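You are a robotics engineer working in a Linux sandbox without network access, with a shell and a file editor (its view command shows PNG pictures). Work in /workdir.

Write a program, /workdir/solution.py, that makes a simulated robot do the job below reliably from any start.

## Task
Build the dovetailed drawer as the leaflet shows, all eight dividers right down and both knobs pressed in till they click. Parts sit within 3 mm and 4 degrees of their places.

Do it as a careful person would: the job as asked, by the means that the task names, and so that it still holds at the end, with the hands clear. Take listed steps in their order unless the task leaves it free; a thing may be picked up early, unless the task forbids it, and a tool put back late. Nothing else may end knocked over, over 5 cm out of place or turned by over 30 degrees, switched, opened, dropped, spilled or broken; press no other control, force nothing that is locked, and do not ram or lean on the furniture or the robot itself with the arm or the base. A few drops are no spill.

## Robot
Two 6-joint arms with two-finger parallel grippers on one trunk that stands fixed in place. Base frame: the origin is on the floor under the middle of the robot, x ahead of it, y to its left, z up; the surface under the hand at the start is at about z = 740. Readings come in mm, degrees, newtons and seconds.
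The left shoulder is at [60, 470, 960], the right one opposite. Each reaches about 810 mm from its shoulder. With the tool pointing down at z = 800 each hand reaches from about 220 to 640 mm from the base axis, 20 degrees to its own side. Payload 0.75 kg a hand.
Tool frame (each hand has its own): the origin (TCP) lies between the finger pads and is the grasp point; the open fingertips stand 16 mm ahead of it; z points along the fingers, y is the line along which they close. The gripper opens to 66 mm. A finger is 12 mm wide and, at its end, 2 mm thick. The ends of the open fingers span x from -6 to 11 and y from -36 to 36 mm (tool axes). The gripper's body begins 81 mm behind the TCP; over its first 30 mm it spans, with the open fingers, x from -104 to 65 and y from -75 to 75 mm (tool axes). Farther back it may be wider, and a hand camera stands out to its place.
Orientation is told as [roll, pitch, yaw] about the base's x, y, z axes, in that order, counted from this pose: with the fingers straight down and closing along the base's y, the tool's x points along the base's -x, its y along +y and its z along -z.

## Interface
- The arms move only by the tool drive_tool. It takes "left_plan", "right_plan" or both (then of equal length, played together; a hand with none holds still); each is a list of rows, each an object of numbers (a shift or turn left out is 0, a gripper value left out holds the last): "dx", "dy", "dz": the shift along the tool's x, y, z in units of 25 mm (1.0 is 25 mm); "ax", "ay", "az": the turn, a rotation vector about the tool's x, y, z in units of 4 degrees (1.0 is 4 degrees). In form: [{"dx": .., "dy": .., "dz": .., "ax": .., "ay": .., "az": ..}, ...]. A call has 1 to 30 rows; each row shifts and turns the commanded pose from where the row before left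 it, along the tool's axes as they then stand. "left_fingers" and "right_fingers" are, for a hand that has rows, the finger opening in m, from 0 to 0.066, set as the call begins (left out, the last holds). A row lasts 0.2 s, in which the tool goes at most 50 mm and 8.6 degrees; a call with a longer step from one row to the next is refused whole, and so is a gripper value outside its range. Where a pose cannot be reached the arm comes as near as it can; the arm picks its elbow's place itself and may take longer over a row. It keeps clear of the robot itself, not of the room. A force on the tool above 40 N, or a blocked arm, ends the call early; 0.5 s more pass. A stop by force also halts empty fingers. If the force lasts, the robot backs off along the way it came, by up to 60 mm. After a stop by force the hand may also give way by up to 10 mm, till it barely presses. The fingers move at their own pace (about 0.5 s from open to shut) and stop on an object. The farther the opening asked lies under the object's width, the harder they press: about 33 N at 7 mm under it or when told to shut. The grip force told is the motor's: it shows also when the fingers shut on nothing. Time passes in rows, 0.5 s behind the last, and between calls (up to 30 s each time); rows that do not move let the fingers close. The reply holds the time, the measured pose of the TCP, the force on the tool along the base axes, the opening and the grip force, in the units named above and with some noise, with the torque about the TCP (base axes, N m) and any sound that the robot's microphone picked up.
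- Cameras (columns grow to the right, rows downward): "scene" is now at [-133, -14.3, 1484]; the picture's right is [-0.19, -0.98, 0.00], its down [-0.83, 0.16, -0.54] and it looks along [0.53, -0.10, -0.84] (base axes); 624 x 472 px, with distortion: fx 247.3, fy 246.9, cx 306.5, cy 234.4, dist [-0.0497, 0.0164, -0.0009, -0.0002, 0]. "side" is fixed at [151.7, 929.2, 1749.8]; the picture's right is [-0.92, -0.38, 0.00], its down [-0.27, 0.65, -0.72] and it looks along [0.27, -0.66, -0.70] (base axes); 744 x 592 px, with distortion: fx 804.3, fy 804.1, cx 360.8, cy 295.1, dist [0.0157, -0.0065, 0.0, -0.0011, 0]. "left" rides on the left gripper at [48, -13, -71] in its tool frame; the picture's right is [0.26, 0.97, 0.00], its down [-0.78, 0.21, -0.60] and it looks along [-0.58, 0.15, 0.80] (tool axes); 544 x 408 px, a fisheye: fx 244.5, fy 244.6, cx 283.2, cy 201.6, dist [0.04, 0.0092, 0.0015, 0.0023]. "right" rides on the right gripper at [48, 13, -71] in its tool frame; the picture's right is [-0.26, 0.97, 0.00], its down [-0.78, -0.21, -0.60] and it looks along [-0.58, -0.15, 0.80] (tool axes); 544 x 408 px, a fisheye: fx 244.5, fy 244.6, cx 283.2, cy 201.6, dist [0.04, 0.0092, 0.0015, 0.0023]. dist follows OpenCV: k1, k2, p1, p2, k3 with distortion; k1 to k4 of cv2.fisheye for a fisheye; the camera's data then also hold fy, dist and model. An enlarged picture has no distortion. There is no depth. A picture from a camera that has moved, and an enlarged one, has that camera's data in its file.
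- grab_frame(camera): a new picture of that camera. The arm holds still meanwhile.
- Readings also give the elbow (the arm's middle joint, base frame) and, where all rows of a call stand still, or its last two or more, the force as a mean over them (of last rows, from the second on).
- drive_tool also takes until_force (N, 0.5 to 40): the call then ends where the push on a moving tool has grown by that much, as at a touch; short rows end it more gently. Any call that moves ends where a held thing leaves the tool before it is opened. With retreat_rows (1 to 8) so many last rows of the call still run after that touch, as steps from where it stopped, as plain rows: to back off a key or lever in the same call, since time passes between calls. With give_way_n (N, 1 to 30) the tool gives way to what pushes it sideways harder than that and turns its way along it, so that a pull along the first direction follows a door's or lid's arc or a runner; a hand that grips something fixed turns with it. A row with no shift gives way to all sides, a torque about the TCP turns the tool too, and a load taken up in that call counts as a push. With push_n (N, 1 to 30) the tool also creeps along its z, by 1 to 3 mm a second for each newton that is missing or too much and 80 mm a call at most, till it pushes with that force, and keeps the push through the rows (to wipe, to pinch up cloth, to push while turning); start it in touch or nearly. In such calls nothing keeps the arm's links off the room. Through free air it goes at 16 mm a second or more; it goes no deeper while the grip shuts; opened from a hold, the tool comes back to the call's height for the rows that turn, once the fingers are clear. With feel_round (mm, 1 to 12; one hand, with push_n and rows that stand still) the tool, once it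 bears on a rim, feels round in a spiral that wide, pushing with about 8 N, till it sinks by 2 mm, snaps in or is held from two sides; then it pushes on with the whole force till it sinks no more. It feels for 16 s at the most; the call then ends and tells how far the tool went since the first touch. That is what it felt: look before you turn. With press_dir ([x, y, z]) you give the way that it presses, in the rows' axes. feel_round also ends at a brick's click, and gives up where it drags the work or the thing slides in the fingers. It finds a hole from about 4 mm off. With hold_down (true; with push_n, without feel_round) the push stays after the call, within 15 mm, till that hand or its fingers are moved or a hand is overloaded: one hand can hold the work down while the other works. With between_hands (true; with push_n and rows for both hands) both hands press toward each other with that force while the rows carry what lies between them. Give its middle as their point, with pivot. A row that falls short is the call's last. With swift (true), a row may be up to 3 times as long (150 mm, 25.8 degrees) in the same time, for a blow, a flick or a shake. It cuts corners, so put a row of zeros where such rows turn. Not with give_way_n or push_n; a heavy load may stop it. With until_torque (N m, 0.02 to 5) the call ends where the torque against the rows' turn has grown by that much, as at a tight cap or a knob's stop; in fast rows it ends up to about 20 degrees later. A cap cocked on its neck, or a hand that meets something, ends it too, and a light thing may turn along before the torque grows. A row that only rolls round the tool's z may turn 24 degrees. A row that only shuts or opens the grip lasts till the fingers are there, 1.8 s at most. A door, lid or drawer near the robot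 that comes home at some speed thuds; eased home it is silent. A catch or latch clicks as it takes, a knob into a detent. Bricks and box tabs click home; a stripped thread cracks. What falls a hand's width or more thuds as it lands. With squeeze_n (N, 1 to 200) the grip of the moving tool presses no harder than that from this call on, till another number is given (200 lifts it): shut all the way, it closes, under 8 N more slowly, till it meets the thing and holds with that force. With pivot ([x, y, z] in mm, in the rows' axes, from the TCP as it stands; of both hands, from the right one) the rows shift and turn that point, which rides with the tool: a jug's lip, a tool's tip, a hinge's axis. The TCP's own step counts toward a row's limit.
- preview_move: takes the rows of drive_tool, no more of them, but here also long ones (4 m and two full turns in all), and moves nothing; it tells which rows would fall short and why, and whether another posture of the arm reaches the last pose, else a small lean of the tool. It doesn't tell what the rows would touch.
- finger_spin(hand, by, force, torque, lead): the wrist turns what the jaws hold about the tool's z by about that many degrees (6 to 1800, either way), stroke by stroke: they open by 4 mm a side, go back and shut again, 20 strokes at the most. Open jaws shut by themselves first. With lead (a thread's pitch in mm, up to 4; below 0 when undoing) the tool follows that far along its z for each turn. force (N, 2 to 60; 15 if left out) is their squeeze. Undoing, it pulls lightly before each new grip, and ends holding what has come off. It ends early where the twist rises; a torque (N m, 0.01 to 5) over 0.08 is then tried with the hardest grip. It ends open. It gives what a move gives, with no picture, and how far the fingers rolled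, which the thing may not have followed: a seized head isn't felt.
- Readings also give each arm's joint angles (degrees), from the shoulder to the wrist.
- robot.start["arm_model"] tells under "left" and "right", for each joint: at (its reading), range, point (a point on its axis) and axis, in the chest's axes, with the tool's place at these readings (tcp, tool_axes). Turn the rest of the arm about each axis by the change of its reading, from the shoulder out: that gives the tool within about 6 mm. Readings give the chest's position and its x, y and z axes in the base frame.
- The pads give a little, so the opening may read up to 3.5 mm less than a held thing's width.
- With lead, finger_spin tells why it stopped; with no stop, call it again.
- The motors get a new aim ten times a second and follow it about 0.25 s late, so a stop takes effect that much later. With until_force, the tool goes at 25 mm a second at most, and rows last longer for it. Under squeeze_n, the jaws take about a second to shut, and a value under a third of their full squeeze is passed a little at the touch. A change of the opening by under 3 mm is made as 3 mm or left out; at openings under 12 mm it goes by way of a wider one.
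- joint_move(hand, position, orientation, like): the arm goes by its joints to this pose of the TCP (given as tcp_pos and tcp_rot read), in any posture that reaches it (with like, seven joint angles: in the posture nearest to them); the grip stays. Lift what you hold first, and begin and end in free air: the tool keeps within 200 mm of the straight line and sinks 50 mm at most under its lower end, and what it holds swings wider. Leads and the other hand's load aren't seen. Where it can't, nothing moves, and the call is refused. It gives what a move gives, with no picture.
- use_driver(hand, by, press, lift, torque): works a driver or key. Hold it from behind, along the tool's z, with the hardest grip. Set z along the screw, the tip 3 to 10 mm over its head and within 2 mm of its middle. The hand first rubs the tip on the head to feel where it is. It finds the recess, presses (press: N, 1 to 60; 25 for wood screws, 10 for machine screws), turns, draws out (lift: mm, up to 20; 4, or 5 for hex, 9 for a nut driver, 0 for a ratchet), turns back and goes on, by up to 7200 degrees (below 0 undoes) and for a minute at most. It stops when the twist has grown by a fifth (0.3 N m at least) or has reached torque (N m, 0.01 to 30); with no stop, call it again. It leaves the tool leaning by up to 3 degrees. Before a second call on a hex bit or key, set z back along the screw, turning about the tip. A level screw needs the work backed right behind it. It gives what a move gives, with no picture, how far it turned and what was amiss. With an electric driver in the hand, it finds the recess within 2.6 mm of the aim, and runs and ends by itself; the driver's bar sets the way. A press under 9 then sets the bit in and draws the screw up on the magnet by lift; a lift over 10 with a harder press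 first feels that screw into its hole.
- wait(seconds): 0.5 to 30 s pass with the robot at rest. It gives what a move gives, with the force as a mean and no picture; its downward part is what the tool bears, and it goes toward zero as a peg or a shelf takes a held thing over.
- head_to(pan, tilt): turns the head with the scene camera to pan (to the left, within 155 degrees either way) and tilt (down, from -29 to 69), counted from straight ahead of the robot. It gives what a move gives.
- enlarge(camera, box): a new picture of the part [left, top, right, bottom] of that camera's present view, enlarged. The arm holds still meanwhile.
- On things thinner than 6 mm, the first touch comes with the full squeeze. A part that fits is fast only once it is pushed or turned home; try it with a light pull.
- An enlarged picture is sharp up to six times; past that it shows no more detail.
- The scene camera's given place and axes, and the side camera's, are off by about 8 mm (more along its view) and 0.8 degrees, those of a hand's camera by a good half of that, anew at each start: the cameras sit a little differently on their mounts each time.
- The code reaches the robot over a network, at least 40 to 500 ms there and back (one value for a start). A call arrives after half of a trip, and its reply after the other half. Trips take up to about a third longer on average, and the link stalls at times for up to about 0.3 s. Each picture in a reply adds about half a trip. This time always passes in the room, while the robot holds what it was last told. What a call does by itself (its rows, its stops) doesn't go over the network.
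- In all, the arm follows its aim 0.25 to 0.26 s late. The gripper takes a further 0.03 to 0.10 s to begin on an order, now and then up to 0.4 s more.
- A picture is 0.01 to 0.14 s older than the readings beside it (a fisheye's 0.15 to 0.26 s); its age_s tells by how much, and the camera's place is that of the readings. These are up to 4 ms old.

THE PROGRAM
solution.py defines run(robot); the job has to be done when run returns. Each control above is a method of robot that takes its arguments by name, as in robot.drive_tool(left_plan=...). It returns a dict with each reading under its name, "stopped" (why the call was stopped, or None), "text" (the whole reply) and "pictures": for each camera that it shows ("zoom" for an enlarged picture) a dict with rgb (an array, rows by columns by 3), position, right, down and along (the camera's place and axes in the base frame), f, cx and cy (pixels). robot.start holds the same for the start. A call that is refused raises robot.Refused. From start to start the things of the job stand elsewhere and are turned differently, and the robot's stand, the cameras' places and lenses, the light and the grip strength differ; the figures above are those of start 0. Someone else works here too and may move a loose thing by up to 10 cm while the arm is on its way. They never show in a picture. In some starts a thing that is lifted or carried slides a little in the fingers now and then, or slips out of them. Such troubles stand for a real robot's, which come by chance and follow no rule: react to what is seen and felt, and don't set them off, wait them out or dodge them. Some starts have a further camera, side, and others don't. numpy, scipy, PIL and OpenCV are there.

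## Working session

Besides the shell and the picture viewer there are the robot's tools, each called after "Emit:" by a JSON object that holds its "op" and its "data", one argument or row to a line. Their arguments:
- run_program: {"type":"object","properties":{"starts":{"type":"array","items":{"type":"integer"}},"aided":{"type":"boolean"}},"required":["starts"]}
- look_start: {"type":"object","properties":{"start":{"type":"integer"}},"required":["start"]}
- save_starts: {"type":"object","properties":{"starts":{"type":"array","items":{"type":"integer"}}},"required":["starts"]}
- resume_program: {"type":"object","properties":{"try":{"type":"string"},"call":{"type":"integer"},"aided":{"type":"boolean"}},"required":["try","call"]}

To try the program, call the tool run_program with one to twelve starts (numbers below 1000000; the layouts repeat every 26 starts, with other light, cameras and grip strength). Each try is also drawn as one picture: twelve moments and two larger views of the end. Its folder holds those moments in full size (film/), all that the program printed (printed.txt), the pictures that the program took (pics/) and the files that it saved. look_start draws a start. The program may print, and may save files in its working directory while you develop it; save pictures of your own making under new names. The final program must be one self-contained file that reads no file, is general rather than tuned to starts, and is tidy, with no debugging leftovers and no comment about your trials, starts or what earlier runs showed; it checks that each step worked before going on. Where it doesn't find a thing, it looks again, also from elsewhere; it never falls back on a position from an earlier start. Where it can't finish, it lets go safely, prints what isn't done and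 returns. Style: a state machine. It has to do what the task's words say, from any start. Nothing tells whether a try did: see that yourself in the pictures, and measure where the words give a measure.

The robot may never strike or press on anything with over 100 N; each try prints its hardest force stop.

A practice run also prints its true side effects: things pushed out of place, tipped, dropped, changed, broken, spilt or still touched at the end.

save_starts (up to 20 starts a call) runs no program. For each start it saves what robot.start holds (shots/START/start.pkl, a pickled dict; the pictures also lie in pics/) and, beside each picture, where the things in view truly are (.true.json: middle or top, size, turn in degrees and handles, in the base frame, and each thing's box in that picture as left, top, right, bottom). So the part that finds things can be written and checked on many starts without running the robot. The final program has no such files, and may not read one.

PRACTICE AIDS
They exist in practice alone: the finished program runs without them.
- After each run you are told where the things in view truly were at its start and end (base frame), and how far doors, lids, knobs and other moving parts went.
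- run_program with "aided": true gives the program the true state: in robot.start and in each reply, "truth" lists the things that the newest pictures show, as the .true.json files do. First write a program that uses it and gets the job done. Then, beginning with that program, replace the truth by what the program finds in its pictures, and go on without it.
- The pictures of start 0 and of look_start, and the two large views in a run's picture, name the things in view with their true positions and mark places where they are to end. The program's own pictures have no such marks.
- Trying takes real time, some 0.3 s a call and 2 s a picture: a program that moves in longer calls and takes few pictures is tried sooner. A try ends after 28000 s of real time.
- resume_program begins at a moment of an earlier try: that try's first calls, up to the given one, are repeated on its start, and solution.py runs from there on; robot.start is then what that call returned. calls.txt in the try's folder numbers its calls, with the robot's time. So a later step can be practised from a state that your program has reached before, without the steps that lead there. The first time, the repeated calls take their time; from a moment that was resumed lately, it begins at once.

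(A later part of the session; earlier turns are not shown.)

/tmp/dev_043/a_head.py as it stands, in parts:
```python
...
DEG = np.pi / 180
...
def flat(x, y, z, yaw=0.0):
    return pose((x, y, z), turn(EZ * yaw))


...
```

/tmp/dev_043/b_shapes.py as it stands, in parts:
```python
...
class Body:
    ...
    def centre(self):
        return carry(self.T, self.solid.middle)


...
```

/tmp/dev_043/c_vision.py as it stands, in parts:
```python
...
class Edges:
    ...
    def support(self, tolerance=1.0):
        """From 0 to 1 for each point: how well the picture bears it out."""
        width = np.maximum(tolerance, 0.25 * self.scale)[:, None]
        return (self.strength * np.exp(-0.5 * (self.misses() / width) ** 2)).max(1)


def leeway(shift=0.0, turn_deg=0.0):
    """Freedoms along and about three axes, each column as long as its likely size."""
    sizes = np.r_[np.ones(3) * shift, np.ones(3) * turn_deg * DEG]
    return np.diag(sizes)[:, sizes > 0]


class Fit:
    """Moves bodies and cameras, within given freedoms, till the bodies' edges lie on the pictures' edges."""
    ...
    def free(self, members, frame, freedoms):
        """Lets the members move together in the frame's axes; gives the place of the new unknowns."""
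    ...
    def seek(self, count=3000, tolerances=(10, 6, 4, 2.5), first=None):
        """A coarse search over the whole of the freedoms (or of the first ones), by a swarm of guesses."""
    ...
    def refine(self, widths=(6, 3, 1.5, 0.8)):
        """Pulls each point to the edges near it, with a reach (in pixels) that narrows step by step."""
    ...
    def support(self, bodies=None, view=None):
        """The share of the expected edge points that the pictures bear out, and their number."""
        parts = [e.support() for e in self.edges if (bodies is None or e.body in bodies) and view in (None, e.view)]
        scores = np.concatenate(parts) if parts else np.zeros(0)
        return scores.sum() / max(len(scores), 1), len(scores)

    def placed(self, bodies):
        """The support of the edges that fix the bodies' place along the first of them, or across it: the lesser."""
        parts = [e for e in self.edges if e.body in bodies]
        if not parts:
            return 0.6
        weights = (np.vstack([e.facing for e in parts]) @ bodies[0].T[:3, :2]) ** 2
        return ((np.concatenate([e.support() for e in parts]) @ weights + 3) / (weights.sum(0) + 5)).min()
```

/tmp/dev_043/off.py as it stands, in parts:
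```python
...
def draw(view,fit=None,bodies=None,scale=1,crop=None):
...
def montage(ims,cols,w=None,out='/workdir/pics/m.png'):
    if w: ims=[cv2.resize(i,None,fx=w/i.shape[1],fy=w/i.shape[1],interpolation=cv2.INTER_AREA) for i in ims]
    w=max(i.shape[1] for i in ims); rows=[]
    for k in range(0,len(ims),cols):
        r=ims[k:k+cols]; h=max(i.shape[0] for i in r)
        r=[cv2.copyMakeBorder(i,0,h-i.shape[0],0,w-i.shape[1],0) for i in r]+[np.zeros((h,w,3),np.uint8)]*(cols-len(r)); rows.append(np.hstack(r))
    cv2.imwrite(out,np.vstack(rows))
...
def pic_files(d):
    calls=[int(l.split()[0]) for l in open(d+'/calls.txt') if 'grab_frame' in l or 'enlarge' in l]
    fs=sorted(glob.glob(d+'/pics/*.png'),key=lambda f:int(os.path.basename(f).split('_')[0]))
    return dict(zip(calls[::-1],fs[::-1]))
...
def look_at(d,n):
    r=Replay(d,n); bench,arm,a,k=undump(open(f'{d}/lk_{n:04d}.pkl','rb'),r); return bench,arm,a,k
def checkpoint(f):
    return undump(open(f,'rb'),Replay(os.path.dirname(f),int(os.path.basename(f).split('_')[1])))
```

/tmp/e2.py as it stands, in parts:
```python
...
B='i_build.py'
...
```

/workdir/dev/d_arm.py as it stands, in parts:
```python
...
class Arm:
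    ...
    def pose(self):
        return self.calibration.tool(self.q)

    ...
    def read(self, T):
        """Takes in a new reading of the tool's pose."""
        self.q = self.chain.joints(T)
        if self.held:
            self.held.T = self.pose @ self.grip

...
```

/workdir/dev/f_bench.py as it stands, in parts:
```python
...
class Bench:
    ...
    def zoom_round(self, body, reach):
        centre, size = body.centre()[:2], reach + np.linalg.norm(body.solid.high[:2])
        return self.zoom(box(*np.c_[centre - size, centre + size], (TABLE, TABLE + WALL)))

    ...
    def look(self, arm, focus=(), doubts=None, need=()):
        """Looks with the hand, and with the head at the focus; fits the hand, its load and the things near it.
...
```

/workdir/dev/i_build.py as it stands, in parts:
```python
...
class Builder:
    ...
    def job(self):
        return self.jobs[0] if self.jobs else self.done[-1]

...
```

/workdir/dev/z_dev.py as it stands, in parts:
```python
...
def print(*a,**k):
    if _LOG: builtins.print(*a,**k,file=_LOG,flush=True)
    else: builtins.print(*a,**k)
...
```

```bash
cd /workdir; cat dev/z_dev.py dev/off.py; cat /tmp/s1.py; cat /tmp/st.py; cat dev/sum.sh dev/pr.sh dev/rs.sh dev/mk.sh
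```

```text
# ================================================================ dev harness
import pickle,time,io,os,traceback
np.set_printoptions(precision=1,suppress=True,linewidth=200,floatmode='fixed',sign=' ')
D6=np.array([1,1,1,1/DEG,1/DEG,1/DEG])
class Proxy:
    def __init__(s,robot,n): s.r,s.n,s.start,s.Refused=robot,n,robot.start,robot.Refused
    def __getattr__(s,k):
        f=getattr(s.r,k)
        def g(**a):
            s.n+=1; r=f(**a)
            if r.get('stopped'): print('   STOP',s.n,r['stopped'])
            for key in r:
                if key not in s.r.start and key not in ('stopped','text','pictures','truth') and 'mean' not in key and 'allow a turn' not in key and k not in ('grab_frame','enlarge'): print('   NOTE',s.n,key,str(r[key])[:200])
            return r
        return g
import builtins
_LOG=open('log.txt','w') if __name__!='__main__' and 'load' not in globals() else None
def print(*a,**k):
    if _LOG: builtins.print(*a,**k,file=_LOG,flush=True)
    else: builtins.print(*a,**k)
def _shared():
    d={('solid',k):v for k,v in SOLIDS.items()}
    d.update({('cls',k):v for k,v in globals().items() if isinstance(v,type) and v.__module__==__name__})
    d.update({('f',k):v for k,v in FINGERS.items()}); d.update({('palm',0):PALM,('link',0):LINK,('deck',0):DECK})
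    return d
def dump(state,robot,name):
    ids={id(v):k for k,v in _shared().items()}; ids[id(robot)]=('robot',0)
    class P(pickle.Pickler):
        def persistent_id(s,o):
            if isinstance(o,np.ndarray) and o.ndim==3 and o.size>1e5: return ('big',0)
            return ids.get(id(o))
    with open(name,'wb') as f: P(f).dump(state)
def undump(f,robot):
    d=_shared(); d['robot',0]=robot; d['big',0]=None
    class U(pickle.Unpickler):
        def persistent_load(s,k): return d[tuple(k)]
    return U(f).load()
def draw(view,fit):
    im=np.clip(view.rgb,0,255).astype(np.uint8)[:,:,::-1].copy()
    for e in fit.edges:
        if e.view is view:
            for (u,v),s in zip(view.pixels(e.points()),e.support()):
                cv2.circle(im,(int(u*16),int(v*16)),12,(0,255,0) if s>.5 else (255,255,0) if s>.2 else (0,0,255),-1,cv2.LINE_AA,4)
    return im
CUR={}
def status():
    b=CUR.get('b'); o=''
    try:
        if b.arm and b.arm.held: o=' off '+str(b.offset()*D6)
    except Exception: pass
    return o
_look=Bench.look
def look(self,arm,*a,**k):
    T0,G0,t=arm.pose,arm.grip,time.time(); n=self.rig.robot.n
    if DUMP_LOOKS: dump((self,arm,a,k),self.rig.robot,f'lk_{n:04d}.pkl')
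    try: fit=_look(self,arm,*a,**k)
    except Trouble as e: print('  look',n,'FAILED',e); raise
    part=CUR['b'].jobs[0].part if CUR['b'].jobs else None
    print('  look',n,'corr',twist(T0,arm.pose)*D6,'sup',' '.join('%.2f'%fit.support(view=v)[0] for v in fit.views),*(['part %.2f/%d'%fit.support([part]),'pl %.2f'%fit.placed([part]),'foc %.2f'%fit.placed([b for b in (a[0] if a else ()) if b is not arm.held])] if part else []),*(['grip',twist(np.eye(4),arm.grip@inverse(G0))*D6] if arm.held else []),status(),'%.0fs'%(time.time()-t))
    with open('groups.txt','a') as f: f.write(repr((n,[(g[0].kind,round(float(fit.support(g)[0]),2),fit.support(g)[1]) for g in self.groups if fit.support(g)[1]]))+'\n')
    ims=[draw(v,fit) for v in fit.views]; h=ims[0].shape[0]
    cv2.imwrite(f'L_{n:04d}.jpg',np.hstack([cv2.resize(i,(i.shape[1]*h//i.shape[0],h),interpolation=cv2.INTER_AREA) for i in ims]),[1,88])
    return fit
Bench.look=look
_mend=Builder.mend_for
def mend_for(self,*a):
    m=_mend(self,*a); print('checked',self.job.name,self.offset()*D6,self.end_heights(),'slack %.1f'%self.bench.slack() if self.job.kind=='face' else '','->',m and m.__name__); return m
Builder.mend_for=mend_for
_follow=Arm.follow
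def follow(self,path,*a,**k):
    q0=self.q
    try: _follow(self,path,*a,**k)
    finally:
        with open('moves.txt','a') as f: f.write(repr((self.rig.robot.n,self.hand,k.get('learning',.3)>0,self.held.kind if self.held else '',[np.round(v/DEG,3).tolist() for v in (q0,path[-1],self.q,self.chain.joints(self.aim),self.heading*DEG)]))+'\n')
        if VERBOSE: print('  move',self.rig.robot.n,self.hand[0],len(path),'miss',twist(self.calibration.tool(path[-1]),self.pose)*D6,'F',np.round(self.rig.reply[self.hand+'_contact_force']),'w',self.opening,status())
Arm.follow=follow
VERBOSE=True; DUMP_LOOKS=True; RESUME=None; STOP=lambda b,state:False; PATCH=lambda b,state:state
def run(robot):
    t=time.time()
    if RESUME:
        robot=Proxy(robot,RESUME[1]); state=undump(io.BytesIO(RESUME[0]),robot); b=state.__self__
        CUR["b"]=b; state=PATCH(b,state)
    else:
        robot=Proxy(robot,0); b=Builder(robot); state=b.begin
    CUR['b']=b
    while state and not STOP(b,state):
        dump(state,robot,f'ck_{robot.n:04d}_{state.__name__}.pkl')
        print(f'[{robot.n}] {state.__name__}',b.jobs[0].name if b.jobs else '','t=%.0f real=%.0f'%(b.rig.reply['t'],time.time()-t))
        if state.__name__=='reach':
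            g=b.job.grasp; print('  grasp',g.arm.hand,'tilt %.0f at %.0f open %.0f/%.0f cost %.1f'%(np.arcsin(g.hold[0,2])/DEG,carry(g.hold,(2.5,0,TIP))[0],g.opening,g.release,g.cost),'drop',g.drop,'top',g.from_top,'inner',(lambda S:(S[:3,3]-g.arm.chain.shoulder)@S[:3,0]*g.lead<0)(b.bench.seat(b.job.kind,b.job.place)@g.flip),'unseen',g.hold[0,0]*g.lead<0)
        try: state=b.step(state) if hasattr(b,'step') else state()
        except Exception:
            print(traceback.format_exc()[-900:]); builtins.print(traceback.format_exc()[-400:]); break
    print('END real %.0f'%(time.time()-t)); builtins.print('END real %.0f left %d'%(time.time()-t,len(b.jobs)),[(j.name,j.troubles) for j in b.done+b.jobs if j.troubles])
_step=Builder.step
def step(self,state):
    def f():
        try: return state()
        except Trouble: raise
        except Exception: print('Error',traceback.format_exc()[-900:]); builtins.print(traceback.format_exc()[-400:]); raise
    class S:
        def __call__(s): return f()
        def __eq__(s,o): return state==o
    return _step(self,S())
Builder.step=step
DROPS=None
_lift=Builder.lift_out
def lift_out(self):
    j=self.job; arm=self.arm
    if DROPS and not j.troubles and not j.stopovers and DROPS(self):
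        r=np.random.default_rng(int(abs(arm.pose[0,3])*1000)); h=r.uniform(25,75); T=lifted(arm.pose,h); arm.line(T,10,learning=0)
        v=r.normal(size=3)*(14,4,6)*DEG*min(1,h/60); s=r.normal(size=3)*(12,12,0)*(h>45); print('   DROP',j.name,'h %.0f'%h,v/DEG,s)
        arm.line(pose(s)@about(arm.held.centre(),arm.held.T[:3,:3]@v)@T,10,learning=0)
        arm.set_fingers(40); arm.set_fingers(0); raise Trouble('dropped on purpose')
    _lift(self)
Builder.lift_out=lift_out
_find=Fallen.find
def ffind(self,*a):
    s=_find(self,*a); p=self.part; print('   fallen',p.kind,'%.2f'%s,p.centre(),Rotation.from_matrix(p.T[:3,:3]).as_euler('ZYX',degrees=True))
    if _LOG and len(self.views)>1:
        fit=Fit(self.views,[p],self.others); fit.gather(4); [e.search(4) for e in fit.edges]; ims=[draw(v,fit) for v in self.views]; h=ims[0].shape[0]
        cv2.imwrite(f'F_{CUR["b"].rig.robot.n:04d}.jpg',np.hstack([cv2.resize(i,(i.shape[1]*h//i.shape[0],h),interpolation=cv2.INTER_AREA) for i in ims]),[1,88])
    return s
Fallen.find=ffind
_de=Builder.look
def _lk(self):
    r=_de(self)
    if self.job.kind in('long','short'): print('     ends',self.divider_ends().ravel())
    return r
Builder.look=_lk
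import pickle,json,glob,time,sys,os
for _f in sorted(glob.glob('/workdir/dev/[a-y]_*.py')): exec(compile(open(_f).read(),_f,'exec'))
np.set_printoptions(precision=2,suppress=True,linewidth=200,floatmode='fixed',sign=' ')
def load(path):
    p=pickle.load(open(path+'.pkl','rb')) if os.path.exists(path+'.pkl') else json.load(open(path+'.json'))
    p['rgb']=cv2.imread(path+'.png')[:,:,::-1].copy(); return p
def start(n): return pickle.load(open(f'/workdir/shots/{n%26}/start.pkl','rb'))
def truth_things(n):
    th={}
    for f in glob.glob(f'/workdir/shots/{n%26}/pics/*.true.json'):
        for t in json.load(open(f))['things']: th[(t['name'],tuple(t['centre']))]=t
    return list(th.values())
def truth_bodies(n):
    out=[];L=[];S=[];K=[]
    for t in truth_things(n):
        x,y,_=t['centre'];a=t['yaw']*DEG;nm=t['name']
        if 'bottom' in nm: out.append(Body('bottom',flat(x,y,740,a)))
        elif 'side' in nm: out.append(Body('side',flat(x,y,740,a-np.pi/2)))
        elif 'back' in nm: out.append(Body('back',flat(x,y,740,a)))
        elif 'face' in nm: out.append(Body('face',flat(x,y,740,a)))
        elif 'long' in nm: L.append((x,y,a))
        elif 'short' in nm: S.append((x,y,a))
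        elif 'knob' in nm: K.append((x,y,a))
    for G,h,k,n_ in((L,'long_holder','long',3),(S,'short_holder','short',5)):
        G=np.array(G); c=G.mean(0); d=G[np.argmax(G[:,1])]-G[np.argmin(G[:,1])]; a=np.arctan2(-d[0],d[1])
        H=flat(c[0],c[1],740,a); out.append(Body(h,H))
        out+=[Body(k,H@pose((0,(i-(n_-1)/2)*35,8))) for i in range(n_)]
    c=np.mean(K,0); H=flat(c[0],c[1],740,c[2]+np.pi/2); out.append(Body('tray',H))
    out+=[Body('knob',H@pose((7.8,s*30,20))) for s in(-1,1)]
    return out
def draw(view,fit=None,bodies=None,scale=1,crop=None):
    im=np.clip(view.rgb,0,255).astype(np.uint8)[:,:,::-1].copy()
    if scale!=1: im=cv2.resize(im,None,fx=scale,fy=scale,interpolation=cv2.INTER_CUBIC)
    if fit is not None: es=[e for e in fit.edges if e.view is view]
    else:
        es=[e for e in(Edges(view,b,bodies,4) for b in bodies) if len(e)]
        for e in es: e.search(4)
    for e in es:
        uv=(view.pixels(e.points())+.5)*scale-.5
        for (u,v),s in zip(uv,e.support()):
            cv2.circle(im,(int(u*16),int(v*16)),14,(0,255,0) if s>.5 else (255,255,0) if s>.2 else (0,0,255),-1,cv2.LINE_AA,4)
    return im
def montage(ims,cols,w=None,out='/workdir/pics/m.png'):
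    if w: ims=[cv2.resize(i,None,fx=w/i.shape[1],fy=w/i.shape[1],interpolation=cv2.INTER_AREA) for i in ims]
    w=max(i.shape[1] for i in ims); rows=[]
    for k in range(0,len(ims),cols):
        r=ims[k:k+cols]; h=max(i.shape[0] for i in r)
        r=[cv2.copyMakeBorder(i,0,h-i.shape[0],0,w-i.shape[1],0) for i in r]+[np.zeros((h,w,3),np.uint8)]*(cols-len(r)); rows.append(np.hstack(r))
    cv2.imwrite(out,np.vstack(rows))
def plot(series,size=(460,330),title=''):
    im=np.full((size[1],size[0],3),255,np.uint8); P=np.vstack([np.c_[x,y] for x,y,*_ in series]); lo,hi=P.min(0),P.max(0); hi=hi+1e-9
    f=lambda x,y:np.c_[40+(np.array(x)-lo[0])/(hi[0]-lo[0])*(size[0]-50),size[1]-25-(np.array(y)-lo[1])/(hi[1]-lo[1])*(size[1]-45)].astype(np.int32)
    for (x,y,*o),c in zip(series,[(200,0,0),(0,0,220),(0,150,0),(0,140,200),(150,0,150),(90,90,90)]*5):
        p=f(x,y)
        if not o: cv2.polylines(im,[p],False,c,1,cv2.LINE_AA)
        for q in p: cv2.circle(im,tuple(map(int,q)),2,c,-1)
    for t,at in((title,(60,14)),('%.2f'%lo[0],(35,size[1]-6)),('%.2f'%hi[0],(size[0]-50,size[1]-6)),('%.2f'%lo[1],(0,size[1]-25)),('%.2f'%hi[1],(0,25))): cv2.putText(im,t,at,0,.42,(0,0,0),1)
    return im
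_draw=draw
exec(open('/workdir/dev/z_dev.py').read().split('CUR={}')[0]); draw=_draw
np.set_printoptions(precision=2,suppress=True,linewidth=200,floatmode='fixed',sign=' ')
def pic_files(d):
    calls=[int(l.split()[0]) for l in open(d+'/calls.txt') if 'grab_frame' in l or 'enlarge' in l]
    fs=sorted(glob.glob(d+'/pics/*.png'),key=lambda f:int(os.path.basename(f).split('_')[0]))
    return dict(zip(calls[::-1],fs[::-1]))
class Replay:
    """serves the pictures of a run from call n+1 on"""
    def __init__(s,d,n): s.d,s.n=d,n
    def pic(s):
        s.n+=1; f=pic_files(s.d)[s.n]; p=load(f[:-4]); p['position']=p.get('position'); return {'pictures':{f[:-4].split('_')[-1]:p}}
    def grab_frame(s,camera): return s.pic()
    def enlarge(s,camera,box): return s.pic()
def look_at(d,n):
    r=Replay(d,n); bench,arm,a,k=undump(open(f'{d}/lk_{n:04d}.pkl','rb'),r); return bench,arm,a,k
def checkpoint(f):
    return undump(open(f,'rb'),Replay(os.path.dirname(f),int(os.path.basename(f).split('_')[1])))
exec(open('/workdir/dev/off.py').read())
def rpy(T): return Rotation.from_matrix(T[:3,:3]).as_euler('ZYX',degrees=True).round(0)
def redo(f,reach=None,verbose=True):
    d=os.path.dirname(f); st=checkpoint(f); B=st.__self__; bench=B.bench; part=bench.lost[0]; job=B.job
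    n0=int(os.path.basename(f).split('_')[1]); P=pic_files(d); n1=min(k for k in P if k>n0); B.rig.robot.n=n1-1
    reach=reach or 60+30*job.troubles; likely=[part.T]+[job.origin]*(job.origin is not None)
    head=bench.zoom_round(part,reach); t=time.time(); F=Fallen([head],part,bench.bodies,reach); s=F.find(likely)
    def rep(F,s):
        print(d[-11:],n0,part.kind,'sup %.2f'%s,part.centre().round(0),rpy(part.T),'%.0fs'%(time.time()-t))
        R=sorted(F.results,key=lambda r:-r[0]); seen=[]
        for r in R:
            if all(apart(r[2],T)[0]>4 or apart(r[2],T)[1]>.2 for T in seen):
                if seen and verbose: print('      next %.0f/%.0f sup %.2f'%(r[0],R[0][0],r[1]),carry(r[2],part.solid.middle).round(0),rpy(r[2]))
                seen.append(r[2])
                if len(seen)>1: break
    rep(F,s); n2=min(k for k in P if k>n1)-1
    b2,arm,a,k=look_at(d,n2); hand=b2.look(arm).views[0]; t=time.time()
    F=Fallen([hand,head],part,b2.bodies,30); s=F.find(likely+[part.T]); rep(F,s)
    fit=Fit([hand,head],[part],b2.bodies); fit.gather(4); [e.search(4) for e in fit.edges]
    return [draw(v,fit) for v in (hand,head)]
if __name__=='__main__':
    ims=[]
    for f in sorted(sum((glob.glob(g) for g in sys.argv[1:]),[])): ims+=redo(f)
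    montage(ims,4,400)
import glob,re,sys,numpy as np
rows=[]
for f in sorted(sum((glob.glob(f'runs/{r}_start*/log.txt') for r in sys.argv[1:]),[])):
    L=open(f).read().split('\n'); last=None;cur=None;slip=0
    for i,l in enumerate(L):
        if 'grip [' in l: slip=float(re.search(r'grip \[(.*?)\]',l).group(1).split()[4])
        if l.startswith('     ends'): last=[float(x) for x in l.split('[')[1].strip(' ]').split()]; 
        if l.startswith('     ends') and cur: cur['lev'].append(last)
        if '] level_divider' in l: cur=dict(f=f[5:16],i=i,kind=l.split()[2],e=last,lev=[],slip=slip)
        elif cur and l.startswith('[') and 'lower_divider' in l: cur['n']=len(cur['lev'])
        elif cur and l.startswith('['):
            cur['res']='ok' if 'release' in l else L[i-1].split(': ')[1][:12]; rows.append(cur); cur=None
for kind in('long','short'):
    R=[r for r in rows if r['kind']==kind]; good=[r for r in R if r['res']=='ok' and r['n']==1]
    E=np.array([r['e'][:3]+[r['slip']] for r in good]); print(kind,len(R),len(good),'pct',np.percentile(E,[0,5,25,50,75,95,100],axis=0).T.round(1).tolist())
    print('   low along',sorted([(r['e'][0],r['e'][1]) for r in good if r['e'][0]<0.6]))
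    for r in R:
        if r not in good: print('  ',r['f'],r['i'],r['res'],r.get('n'),r['e'][:3],r['slip'],*r['lev'][:2])
#!/bin/bash
# sum.sh NNN : troubles, mends and notes of a run
for d in /workdir/runs/$1_start*; do echo "== $(basename $d) $(tail -1 $d/log.txt | cut -c1-80) slides=$(grep -c '\] slide_side' $d/log.txt) second=$(grep -c '\] catch_second' $d/log.txt)"; grep -n "^the \|^knob\|^long\|^short\|Error\|Not done\|Not sure\|FAILED\|-> press\|-> retake\|NOTE.*\(thud\|slip\)" $d/log.txt | grep -v "snap" | cut -c1-${2:-130} | head -${3:-10}; done
#!/bin/bash
# pr.sh [from to] : print the newest run's log
d=$(ls -d /workdir/runs/* | tail -1); echo $d; sed -n "${1:-1},${2:-200}p" $d/log.txt | cut -c1-200
#!/bin/bash
# rs.sh checkpoint.pkl [extra python file] : builds a solution.py that resumes from the checkpoint
cd /workdir; python - "$1" > /tmp/resume.py <<'P'
import sys,base64,zlib,os
f=sys.argv[1]; n=int(os.path.basename(f).split('_')[1])
print("import base64,zlib\nRESUME=(zlib.decompress(base64.b64decode(%r)),%d)"%(base64.b64encode(zlib.compress(open(f,'rb').read())),n))
P
dev/mk.sh z_dev.py /tmp/resume.py $2
#!/bin/bash
# mk.sh [extra files] : builds solution.py
cd /workdir/dev; cat [a-y]_*.py "$@" > ../solution.py; python -m py_compile ../solution.py && wc -l ../solution.py
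```

```bash
cd /workdir; grep -v "^  move" runs/044_start84/log.txt | tail -60 | cut -c1-170; ls runs/044_start84/*search.pkl runs/044_start84/F_*
```

```text
   DROP the back h 66 [12.1 -1.1  5.9] [  2.7  12.5   0.0]
the back: dropped on purpose
[155] recover the back t=332 real=278
[157] survey the back t=334 real=279
[161] choose the back t=339 real=296
[161] search the back t=339 real=296
   fallen back 0.33 [ 803.7  517.6  823.2] [ 90.5  -0.4 148.8]
  look 163 corr [-0.2  0.3  0.6 -0.0  0.0 -0.0] sup 0.82 part 0.00/0 pl 0.60 foc 0.60  2s
   fallen back 0.51 [ 728.8  528.0  891.5] [  9.2  35.5 -84.4]
[164] choose the back t=357 real=315
[164] reach the back t=357 real=316
  grasp left tilt 45 at 20 open 38/38 cost 11.8 drop 0 top True inner True unseen True
  look 166 FAILED the back is not where it should be (support 0.24)
the back: the back is not where it should be (support 0.24)
[168] recover the back t=370 real=323
[171] survey the back t=375 real=325
[175] choose the back t=380 real=345
[175] search the back t=380 real=345
   fallen back 0.58 [ 595.8  708.6  767.4] [-0.8 -0.7 43.7]
  look 177 corr [-0.5  0.4  0.9 -0.1  0.2 -0.1] sup 0.63 part 0.00/0 pl 0.60 foc 0.60  1s
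   fallen back 0.56 [ 570.8  729.9  775.5] [-0.2  0.1  7.8]
[178] choose the back t=398 real=366
[178] reach the back t=398 real=367
  grasp left tilt 0 at -20 open 38/38 cost 0.6 drop 0 top True inner False unseen True
  look 181 FAILED the back is not where it should be (support 0.08)
the back: the back is not where it should be (support 0.08)
[183] recover the back t=415 real=375
[186] survey the back t=420 real=376
[191] choose the back t=428 real=392
[191] search the back t=428 real=392
   fallen back 0.65 [ 608.0  767.1  764.0] [  -1.8   -1.6 -133.7]
  look 193 corr [-0.5  0.9  1.6  0.3 -0.1  0.0] sup 0.73 part 0.00/0 pl 0.60 foc 0.60  1s
   fallen back 0.56 [ 582.9  753.8  748.6] [ -0.1   0.0 -45.7]
[194] choose the back t=446 real=410
[194] reach the back t=446 real=412
  grasp left tilt 25 at -59 open 26/38 cost 25.9 drop 0 top True inner False unseen False
  look 196 FAILED the back is not where it should be (support 0.12)
the back: the back is not where it should be (support 0.12)
[198] recover the back t=456 real=417
[201] survey the back t=461 real=418
[205] choose the back t=466 real=435
[205] search the back t=466 real=435
   fallen back 0.73 [ 583.2  754.3  748.1] [  0.5   0.6 -46.9]
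  look 207 corr [ 0.2  0.9  1.0  0.0  0.3 -0.0] sup 0.75 part 0.00/0 pl 0.60 foc 0.60  1s
   fallen back 0.56 [ 582.9  727.2  778.5] [-0.2  0.0  9.8]
[208] choose the back t=484 real=455
[208] reach the back t=484 real=456
  grasp left tilt -5 at 20 open 38/38 cost 0.7 drop 0 top True inner True unseen False
  look 210 FAILED the back is not where it should be (support 0.07)
the back: the back is not where it should be (support 0.07)
[212] recover the back t=493 real=462
[215] survey the back t=498 real=463
[219] choose the back t=502 real=484
[219] search the back t=502 real=484
   fallen back 0.65 [ 572.0  746.8  783.4] [170.6   8.7 -46.9]
  look 221 corr [ 0.0  0.7  0.3 -0.0  0.0 -0.0] sup 0.77 part 0.00/0 pl 0.60 foc 0.60  1s
   fallen back 0.53 [ 557.4  753.8  747.8] [ 179.8    0.1 -125.5]
[222] choose the back t=520 real=505
the back: no hand can take it
END real 507
runs/044_start84/F_0105.jpg
runs/044_start84/F_0164.jpg
runs/044_start84/F_0178.jpg
runs/044_start84/F_0194.jpg
runs/044_start84/F_0208.jpg
runs/044_start84/F_0222.jpg
runs/044_start84/ck_0102_search.pkl
runs/044_start84/ck_0161_search.pkl
runs/044_start84/ck_0175_search.pkl
runs/044_start84/ck_0191_search.pkl
runs/044_start84/ck_0205_search.pkl
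runs/044_start84/ck_0219_search.pkl
```

```bash
cd /workdir; grep -h "DROP\|fallen\|held thing" runs/04[34]_start*/log.txt | wc -l; for d in runs/04[34]_start*; do echo "== $d"; grep -n "DROP\|fallen \|held thing\|no hand\|\] hand_over\|\] stop_over" $d/log.txt | grep -v STOP | cut -c1-120 | head -14; done
```

```text
111
== runs/043_start52
== runs/043_start53
118:   NOTE 133 stopped in row 9 (left hand) the held thing left the tool; the commanded pose is now the measured one
120:the back: the left arm was stopped: stopped in row 9 (left hand): the held thing left the tool; the commanded pose i
141:[153] hand_over the back t=293 real=344
154:[165] hand_over the back t=326 real=382
169:[181] hand_over the back t=361 real=431
182:[192] hand_over the back t=396 real=471
== runs/043_start54
68:   NOTE 75 stopped in row 6 (left hand) the held thing left the tool; the commanded pose is now the measured one
70:the near side: the left arm was stopped: stopped in row 6 (left hand): the held thing left the tool; the commanded po
== runs/043_start55
== runs/043_start56
389:   NOTE 397 stopped in row 6 (left hand) the held thing left the tool; the commanded pose is now the measured one
391:long divider 2: the left arm was stopped: stopped in row 6 (left hand): the held thing left the tool; the commanded 
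== runs/043_start57
174:   NOTE 195 stopped in row 6 (right hand) the held thing left the tool; the commanded pose is now the measured one
176:the face: the right arm was stopped: stopped in row 6 (right hand): the held thing left the tool; the commanded pose
197:[214] hand_over the face t=446 real=485
213:[230] stop_over the face t=484 real=539
== runs/043_start58
191:   NOTE 215 stopped in row 10 (right hand) the held thing left the tool; the commanded pose is now the measured one
193:the face: the right arm was stopped: stopped in row 10 (right hand): the held thing left the tool; the commanded pos
== runs/043_start61
== runs/043_start67
== runs/043_start71
77:[84] stop_over the near side t=166 real=203
482:[493] stop_over short divider 1 t=970 real=1093
618:[613] stop_over short divider 1 t=1253 real=1477
== runs/043_start73
148:   NOTE 193 stopped in row 6 (left hand) the held thing left the tool; the commanded pose is now the measured one
150:the near side: the left arm was stopped: stopped in row 6 (left hand): the held thing left the tool; the commanded p
171:[212] hand_over the near side t=330 real=374
187:[224] hand_over the near side t=355 real=402
196:[232] hand_over the near side t=365 real=428
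212:[244] hand_over the near side t=400 real=468
== runs/043_start76
84:   NOTE 106 stopped in row 10 (right hand) the held thing left the tool; the commanded pose is now the measured one
86:the near side: the right arm was stopped: stopped in row 10 (right hand): the held thing left the tool; the commanded
== runs/044_start102
245:   DROP knob 2 h 27 [ 0.6  1.0  2.2] [-0.0  0.0  0.0]
254:   fallen knob 0.51 [646.1 -47.1 761.2] [-2.1  0.2 -0.3]
257:   fallen knob 0.55 [647.3 -46.9 760.3] [  0.2  -0.7 165.6]
447:   DROP long divider 3 h 41 [ 10.2   0.4   3.1] [-0.0 -0.0 -0.0]
456:   fallen long 0.71 [ 529.9  356.6  744.4] [-20.7   0.2  89.1]
459:   fallen long 0.74 [ 531.1  357.2  743.0] [-20.9   0.1  89.1]
479:   fallen long 0.62 [ 523.7  348.8  746.6] [-23.6   0.7  88.4]
482:   fallen long 0.70 [ 526.9  350.4  743.2] [-23.9   0.1  89.0]
508:   fallen long 0.64 [ 524.2  349.0  746.1] [-23.6   0.6  89.0]
512:   fallen long 0.69 [ 527.7  350.9  742.3] [-24.1  -0.1  89.5]
543:   fallen long 0.60 [ 514.2  336.3  751.8] [-23.5   1.4  88.5]
547:   fallen long 0.67 [ 521.4  340.2  743.8] [-24.5   0.4  89.1]
577:   fallen long 0.57 [ 516.1  337.5  750.3] [-23.5   1.4  87.2]
581:   fallen long 0.70 [ 522.4  340.6  743.1] [-24.6   0.3  88.4]
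== runs/044_start80
75:   DROP the near side h 70 [ 8.2  3.0  2.8] [-5.5 16.9 -0.0]
84:   fallen side 0.79 [ 480.7  158.3  769.5] [-172.8   -0.0    0.3]
87:   fallen side 0.77 [ 481.7  158.6  768.5] [-172.8    0.1    0.2]
445:   DROP short divider 1 h 37 [ 10.2   1.9   3.3] [-0.0  0.0  0.0]
454:   fallen short 0.56 [ 481.0 -264.3  778.0] [-169.2   -2.0   14.6]
457:   fallen short 0.58 [ 489.3 -267.6  766.2] [-168.1    0.2   10.3]
== runs/044_start84
83:   NOTE 95 stopped in row 17 (right hand) the held thing left the tool; the commanded pose is now the measured one
85:the near side: the right arm was stopped: stopped in row 17 (right hand): the held thing left the tool; the commanded
92:   fallen side 0.54 [301.3  -6.3 804.2] [ -45.8   14.4 -153.2]
95:   fallen side 0.79 [331.4 -25.7 777.2] [-53.3  -0.6   0.2]
146:   DROP the back h 66 [12.1 -1.1  5.9] [  2.7  12.5   0.0]
155:   fallen back 0.33 [ 803.7  517.6  823.2] [ 90.5  -0.4 148.8]
158:   fallen back 0.51 [ 728.8  528.0  891.5] [  9.2  35.5 -84.4]
172:   fallen back 0.58 [ 595.8  708.6  767.4] [-0.8 -0.7 43.7]
175:   fallen back 0.56 [ 570.8  729.9  775.5] [-0.2  0.1  7.8]
189:   fallen back 0.65 [ 608.0  767.1  764.0] [  -1.8   -1.6 -133.7]
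192:   fallen back 0.56 [ 582.9  753.8  748.6] [ -0.1   0.0 -45.7]
206:   fallen back 0.73 [ 583.2  754.3  748.1] [  0.5   0.6 -46.9]
209:   fallen back 0.56 [ 582.9  727.2  778.5] [-0.2  0.0  9.8]
223:   fallen back 0.65 [ 572.0  746.8  783.4] [170.6   8.7 -46.9]
== runs/044_start88
612:   DROP short divider 4 h 36 [-5.5 -0.7 -0.3] [-0.0 -0.0 -0.0]
621:   fallen short 0.66 [ 428.9 -321.0  782.5] [ -7.4   2.4 -19.5]
624:   fallen short 0.68 [ 440.3 -323.6  766.9] [-6.5 -0.1 -7.2]
682:   DROP short divider 5 h 25 [ 1.0 -2.2 -2.0] [-0.0 -0.0  0.0]
691:   fallen short 0.71 [ 436.2 -341.7  762.1] [ -8.0  -0.0 -90.0]
694:   fallen short 0.74 [ 436.6 -342.0  761.4] [ -7.9  -0.0 -90.0]
707:[673] hand_over short divider 5 t=1266 real=1461
== runs/044_start90
185:   DROP the face h 51 [13.0 -2.6  7.6] [-6.7 17.2  0.0]
194:   fallen face 0.69 [ 503.8 -416.1  761.4] [-163.1   -1.8   -0.1]
197:   fallen face 0.76 [ 501.4 -411.3  767.9] [-161.6   -0.1    0.1]
246:   DROP knob 1 h 65 [-1.7  3.4  6.2] [ 12.3  19.0   0.0]
255:   fallen knob 0.49 [ 728.2 -289.6  761.9] [-6.6  0.3 14.0]
258:   fallen knob 0.52 [ 729.6 -290.3  760.6] [ -7.6  -0.2 -28.0]
320:   fallen knob 0.44 [ 732.2 -262.2  760.0] [-8.3 -0.1 -0.1]
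323:   fallen knob 0.46 [ 731.9 -262.1  760.3] [-8.2 -0.1 -0.2]
337:   fallen knob 0.44 [ 731.9 -262.1  760.3] [-8.3 -0.1 -0.1]
340:   fallen knob 0.48 [ 731.8 -262.1  760.3] [  -8.6   -0.2 -161.6]
354:   fallen knob 0.49 [ 731.9 -262.2  760.3] [-8.5 -0.3  0.1]
357:   fallen knob 0.43 [ 732.0 -262.2  760.4] [-8.6 -0.6  0.1]
358:knob 2: the fallen knob is not to be seen
365:   fallen knob 0.45 [ 732.0 -262.0  760.4] [-8.5 -0.2  0.1]
== runs/044_start94
251:   DROP knob 2 h 38 [-2.3 -1.1  1.4] [ 0.0  0.0 -0.0]
260:   fallen knob 0.50 [ 717.2 -273.4  759.5] [ 0.5 -0.1 -0.5]
263:   fallen knob 0.45 [ 715.1 -273.1  761.4] [  0.4  -1.2 -63.3]
264:knob 2: the fallen knob is not to be seen
271:   fallen knob 0.49 [ 717.2 -273.4  759.5] [ 0.4 -0.1 -0.4]
274:   fallen knob 0.45 [ 716.6 -273.3  760.0] [ 0.5 -0.2 -0.3]
275:knob 2: the fallen knob is not to be seen
282:   fallen knob 0.50 [ 717.2 -273.4  759.5] [ 0.6 -0.3 -0.5]
285:   fallen knob 0.44 [ 717.1 -273.4  759.4] [ 0.3 -0.3 -0.5]
286:knob 2: the fallen knob is not to be seen
293:   fallen knob 0.49 [ 717.4 -273.3  759.5] [ 0.5 -0.1 -0.6]
296:   fallen knob 0.42 [ 717.1 -273.3  759.8] [ 0.3 -0.2 -0.7]
297:knob 2: the fallen knob is not to be seen
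304:   fallen knob 0.47 [ 717.4 -273.5  759.5] [ 0.4 -0.1 -0.3]
== runs/044_start97
75:[80] stop_over the near side t=160 real=150
599:   DROP short divider 3 h 45 [ 2.2 -3.7 -4.5] [-12.5  -0.2   0.0]
608:   fallen short 0.67 [ 385.1 -182.1  776.6] [ 2.7 -0.7 -0.4]
611:   fallen short 0.70 [ 384.4 -181.9  777.5] [ 2.6 -0.1 -0.3]
== runs/044_start99
412:   DROP long divider 3 h 71 [ 5.0 -4.2  9.1] [14.7 -4.9  0.0]
421:   fallen long 0.75 [ 604.8  257.5  740.9] [-175.4    0.2  -90.2]
424:   fallen long 0.77 [ 602.8  256.4  743.1] [-175.3   -0.0  -90.0]
438:[453] hand_over long divider 3 t=830 real=797
454:[472] stop_over long divider 3 t=883 real=856
663:   DROP short divider 4 h 39 [-6.1  3.2  5.6] [-0.0  0.0 -0.0]
672:   fallen short 0.70 [ 514.1 -215.1  762.8] [ -0.7   0.2 -90.1]
675:   fallen short 0.69 [ 515.9 -215.6  760.7] [ -0.9   0.0 -90.6]
693:   fallen short 0.58 [ 487.8 -209.2  792.3] [ -1.3   2.7 -87.4]
696:   fallen short 0.69 [ 516.2 -219.1  760.2] [ -0.6  -0.2 -89.9]
715:   fallen short 0.68 [ 515.0 -220.8  761.1] [ -0.6  -0.1 -90.5]
718:   fallen short 0.73 [ 515.7 -220.8  760.3] [ -0.7  -0.2 -91.5]
737:   fallen short 0.68 [ 514.1 -224.4  762.2] [ -0.1   0.1 -89.9]
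740:   fallen short 0.67 [ 515.7 -224.5  760.5] [ -0.2  -0.0 -91.2]
```

```bash
cd /workdir; cat > /tmp/s2.py <<'E'
exec(open('/workdir/dev/off.py').read())
def rpy(T): return Rotation.from_matrix(T[:3,:3]).as_euler('ZYX',degrees=True).round(0)
f='runs/044_start84/ck_0161_search.pkl'
d=os.path.dirname(f); st=checkpoint(f); B=st.__self__; bench=B.bench; part=bench.lost[0]; job=B.job
n0=int(os.path.basename(f).split('_')[1]); P=pic_files(d); n1=min(k for k in P if k>n0); B.rig.robot.n=n1-1
print(part.centre(),rpy(part.T),job.origin[:3,3],rpy(job.origin)); print(bench.table_rim.round(0).tolist())
reach=60+30*job.troubles
head=bench.zoom_round(part,reach)
n2=min(k for k in P if k>n1)-1
b2,arm,a,k=look_at(d,n2); hand=b2.look(arm).views[0]
ims=[]
for T in (job.origin,flat(690,538,740,10*DEG),flat(690,538,740,190*DEG)):
    part.T=T
    fit=Fit([hand,head],[part],b2.bodies); fit.free([part], T @ pose(part.solid.middle), leeway(np.array([6, 6, 3]), np.array([6, 2, 4])))
    print(fit.seek(1500,(5,3,2)).refine((2,1.5,1)).support(),fit.placed([part]),part.centre(),rpy(part.T),[fit.support(view=v) for v in fit.views])
    ims+=[draw(v,fit) for v in (hand,head)]
montage(ims[:4],2,620)
E
python /tmp/s2.py
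```

```text
[ 694.99  537.11  833.26] [13.00 -2.00 12.00] [ 693.37  524.77  740.00] [ 6.00  0.00  0.00]
[[230.0, 658.0], [230.0, -566.0], [664.0, -568.0], [838.0, -568.0], [838.0, 658.0]]
(np.float64(0.9010808050146227), 336) 0.8025454018779173 [ 689.83  541.45  768.13] [10.00 -0.00 -0.00] [(np.float64(0.9044528539027943), 157), (np.float64(0.8981231978892429), 179)]
(np.float64(0.903189733336988), 333) 0.8050056889292496 [ 689.86  541.52  768.11] [10.00 -0.00 -0.00] [(np.float64(0.9044582177432725), 158), (np.float64(0.9020444731301713), 175)]
(np.float64(0.7754272188690574), 324) 0.46808591306337594 [ 690.07  541.68  767.86] [-170.00    0.00    0.00] [(np.float64(0.7654433672993601), 149), (np.float64(0.7839277553483995), 175)]
```

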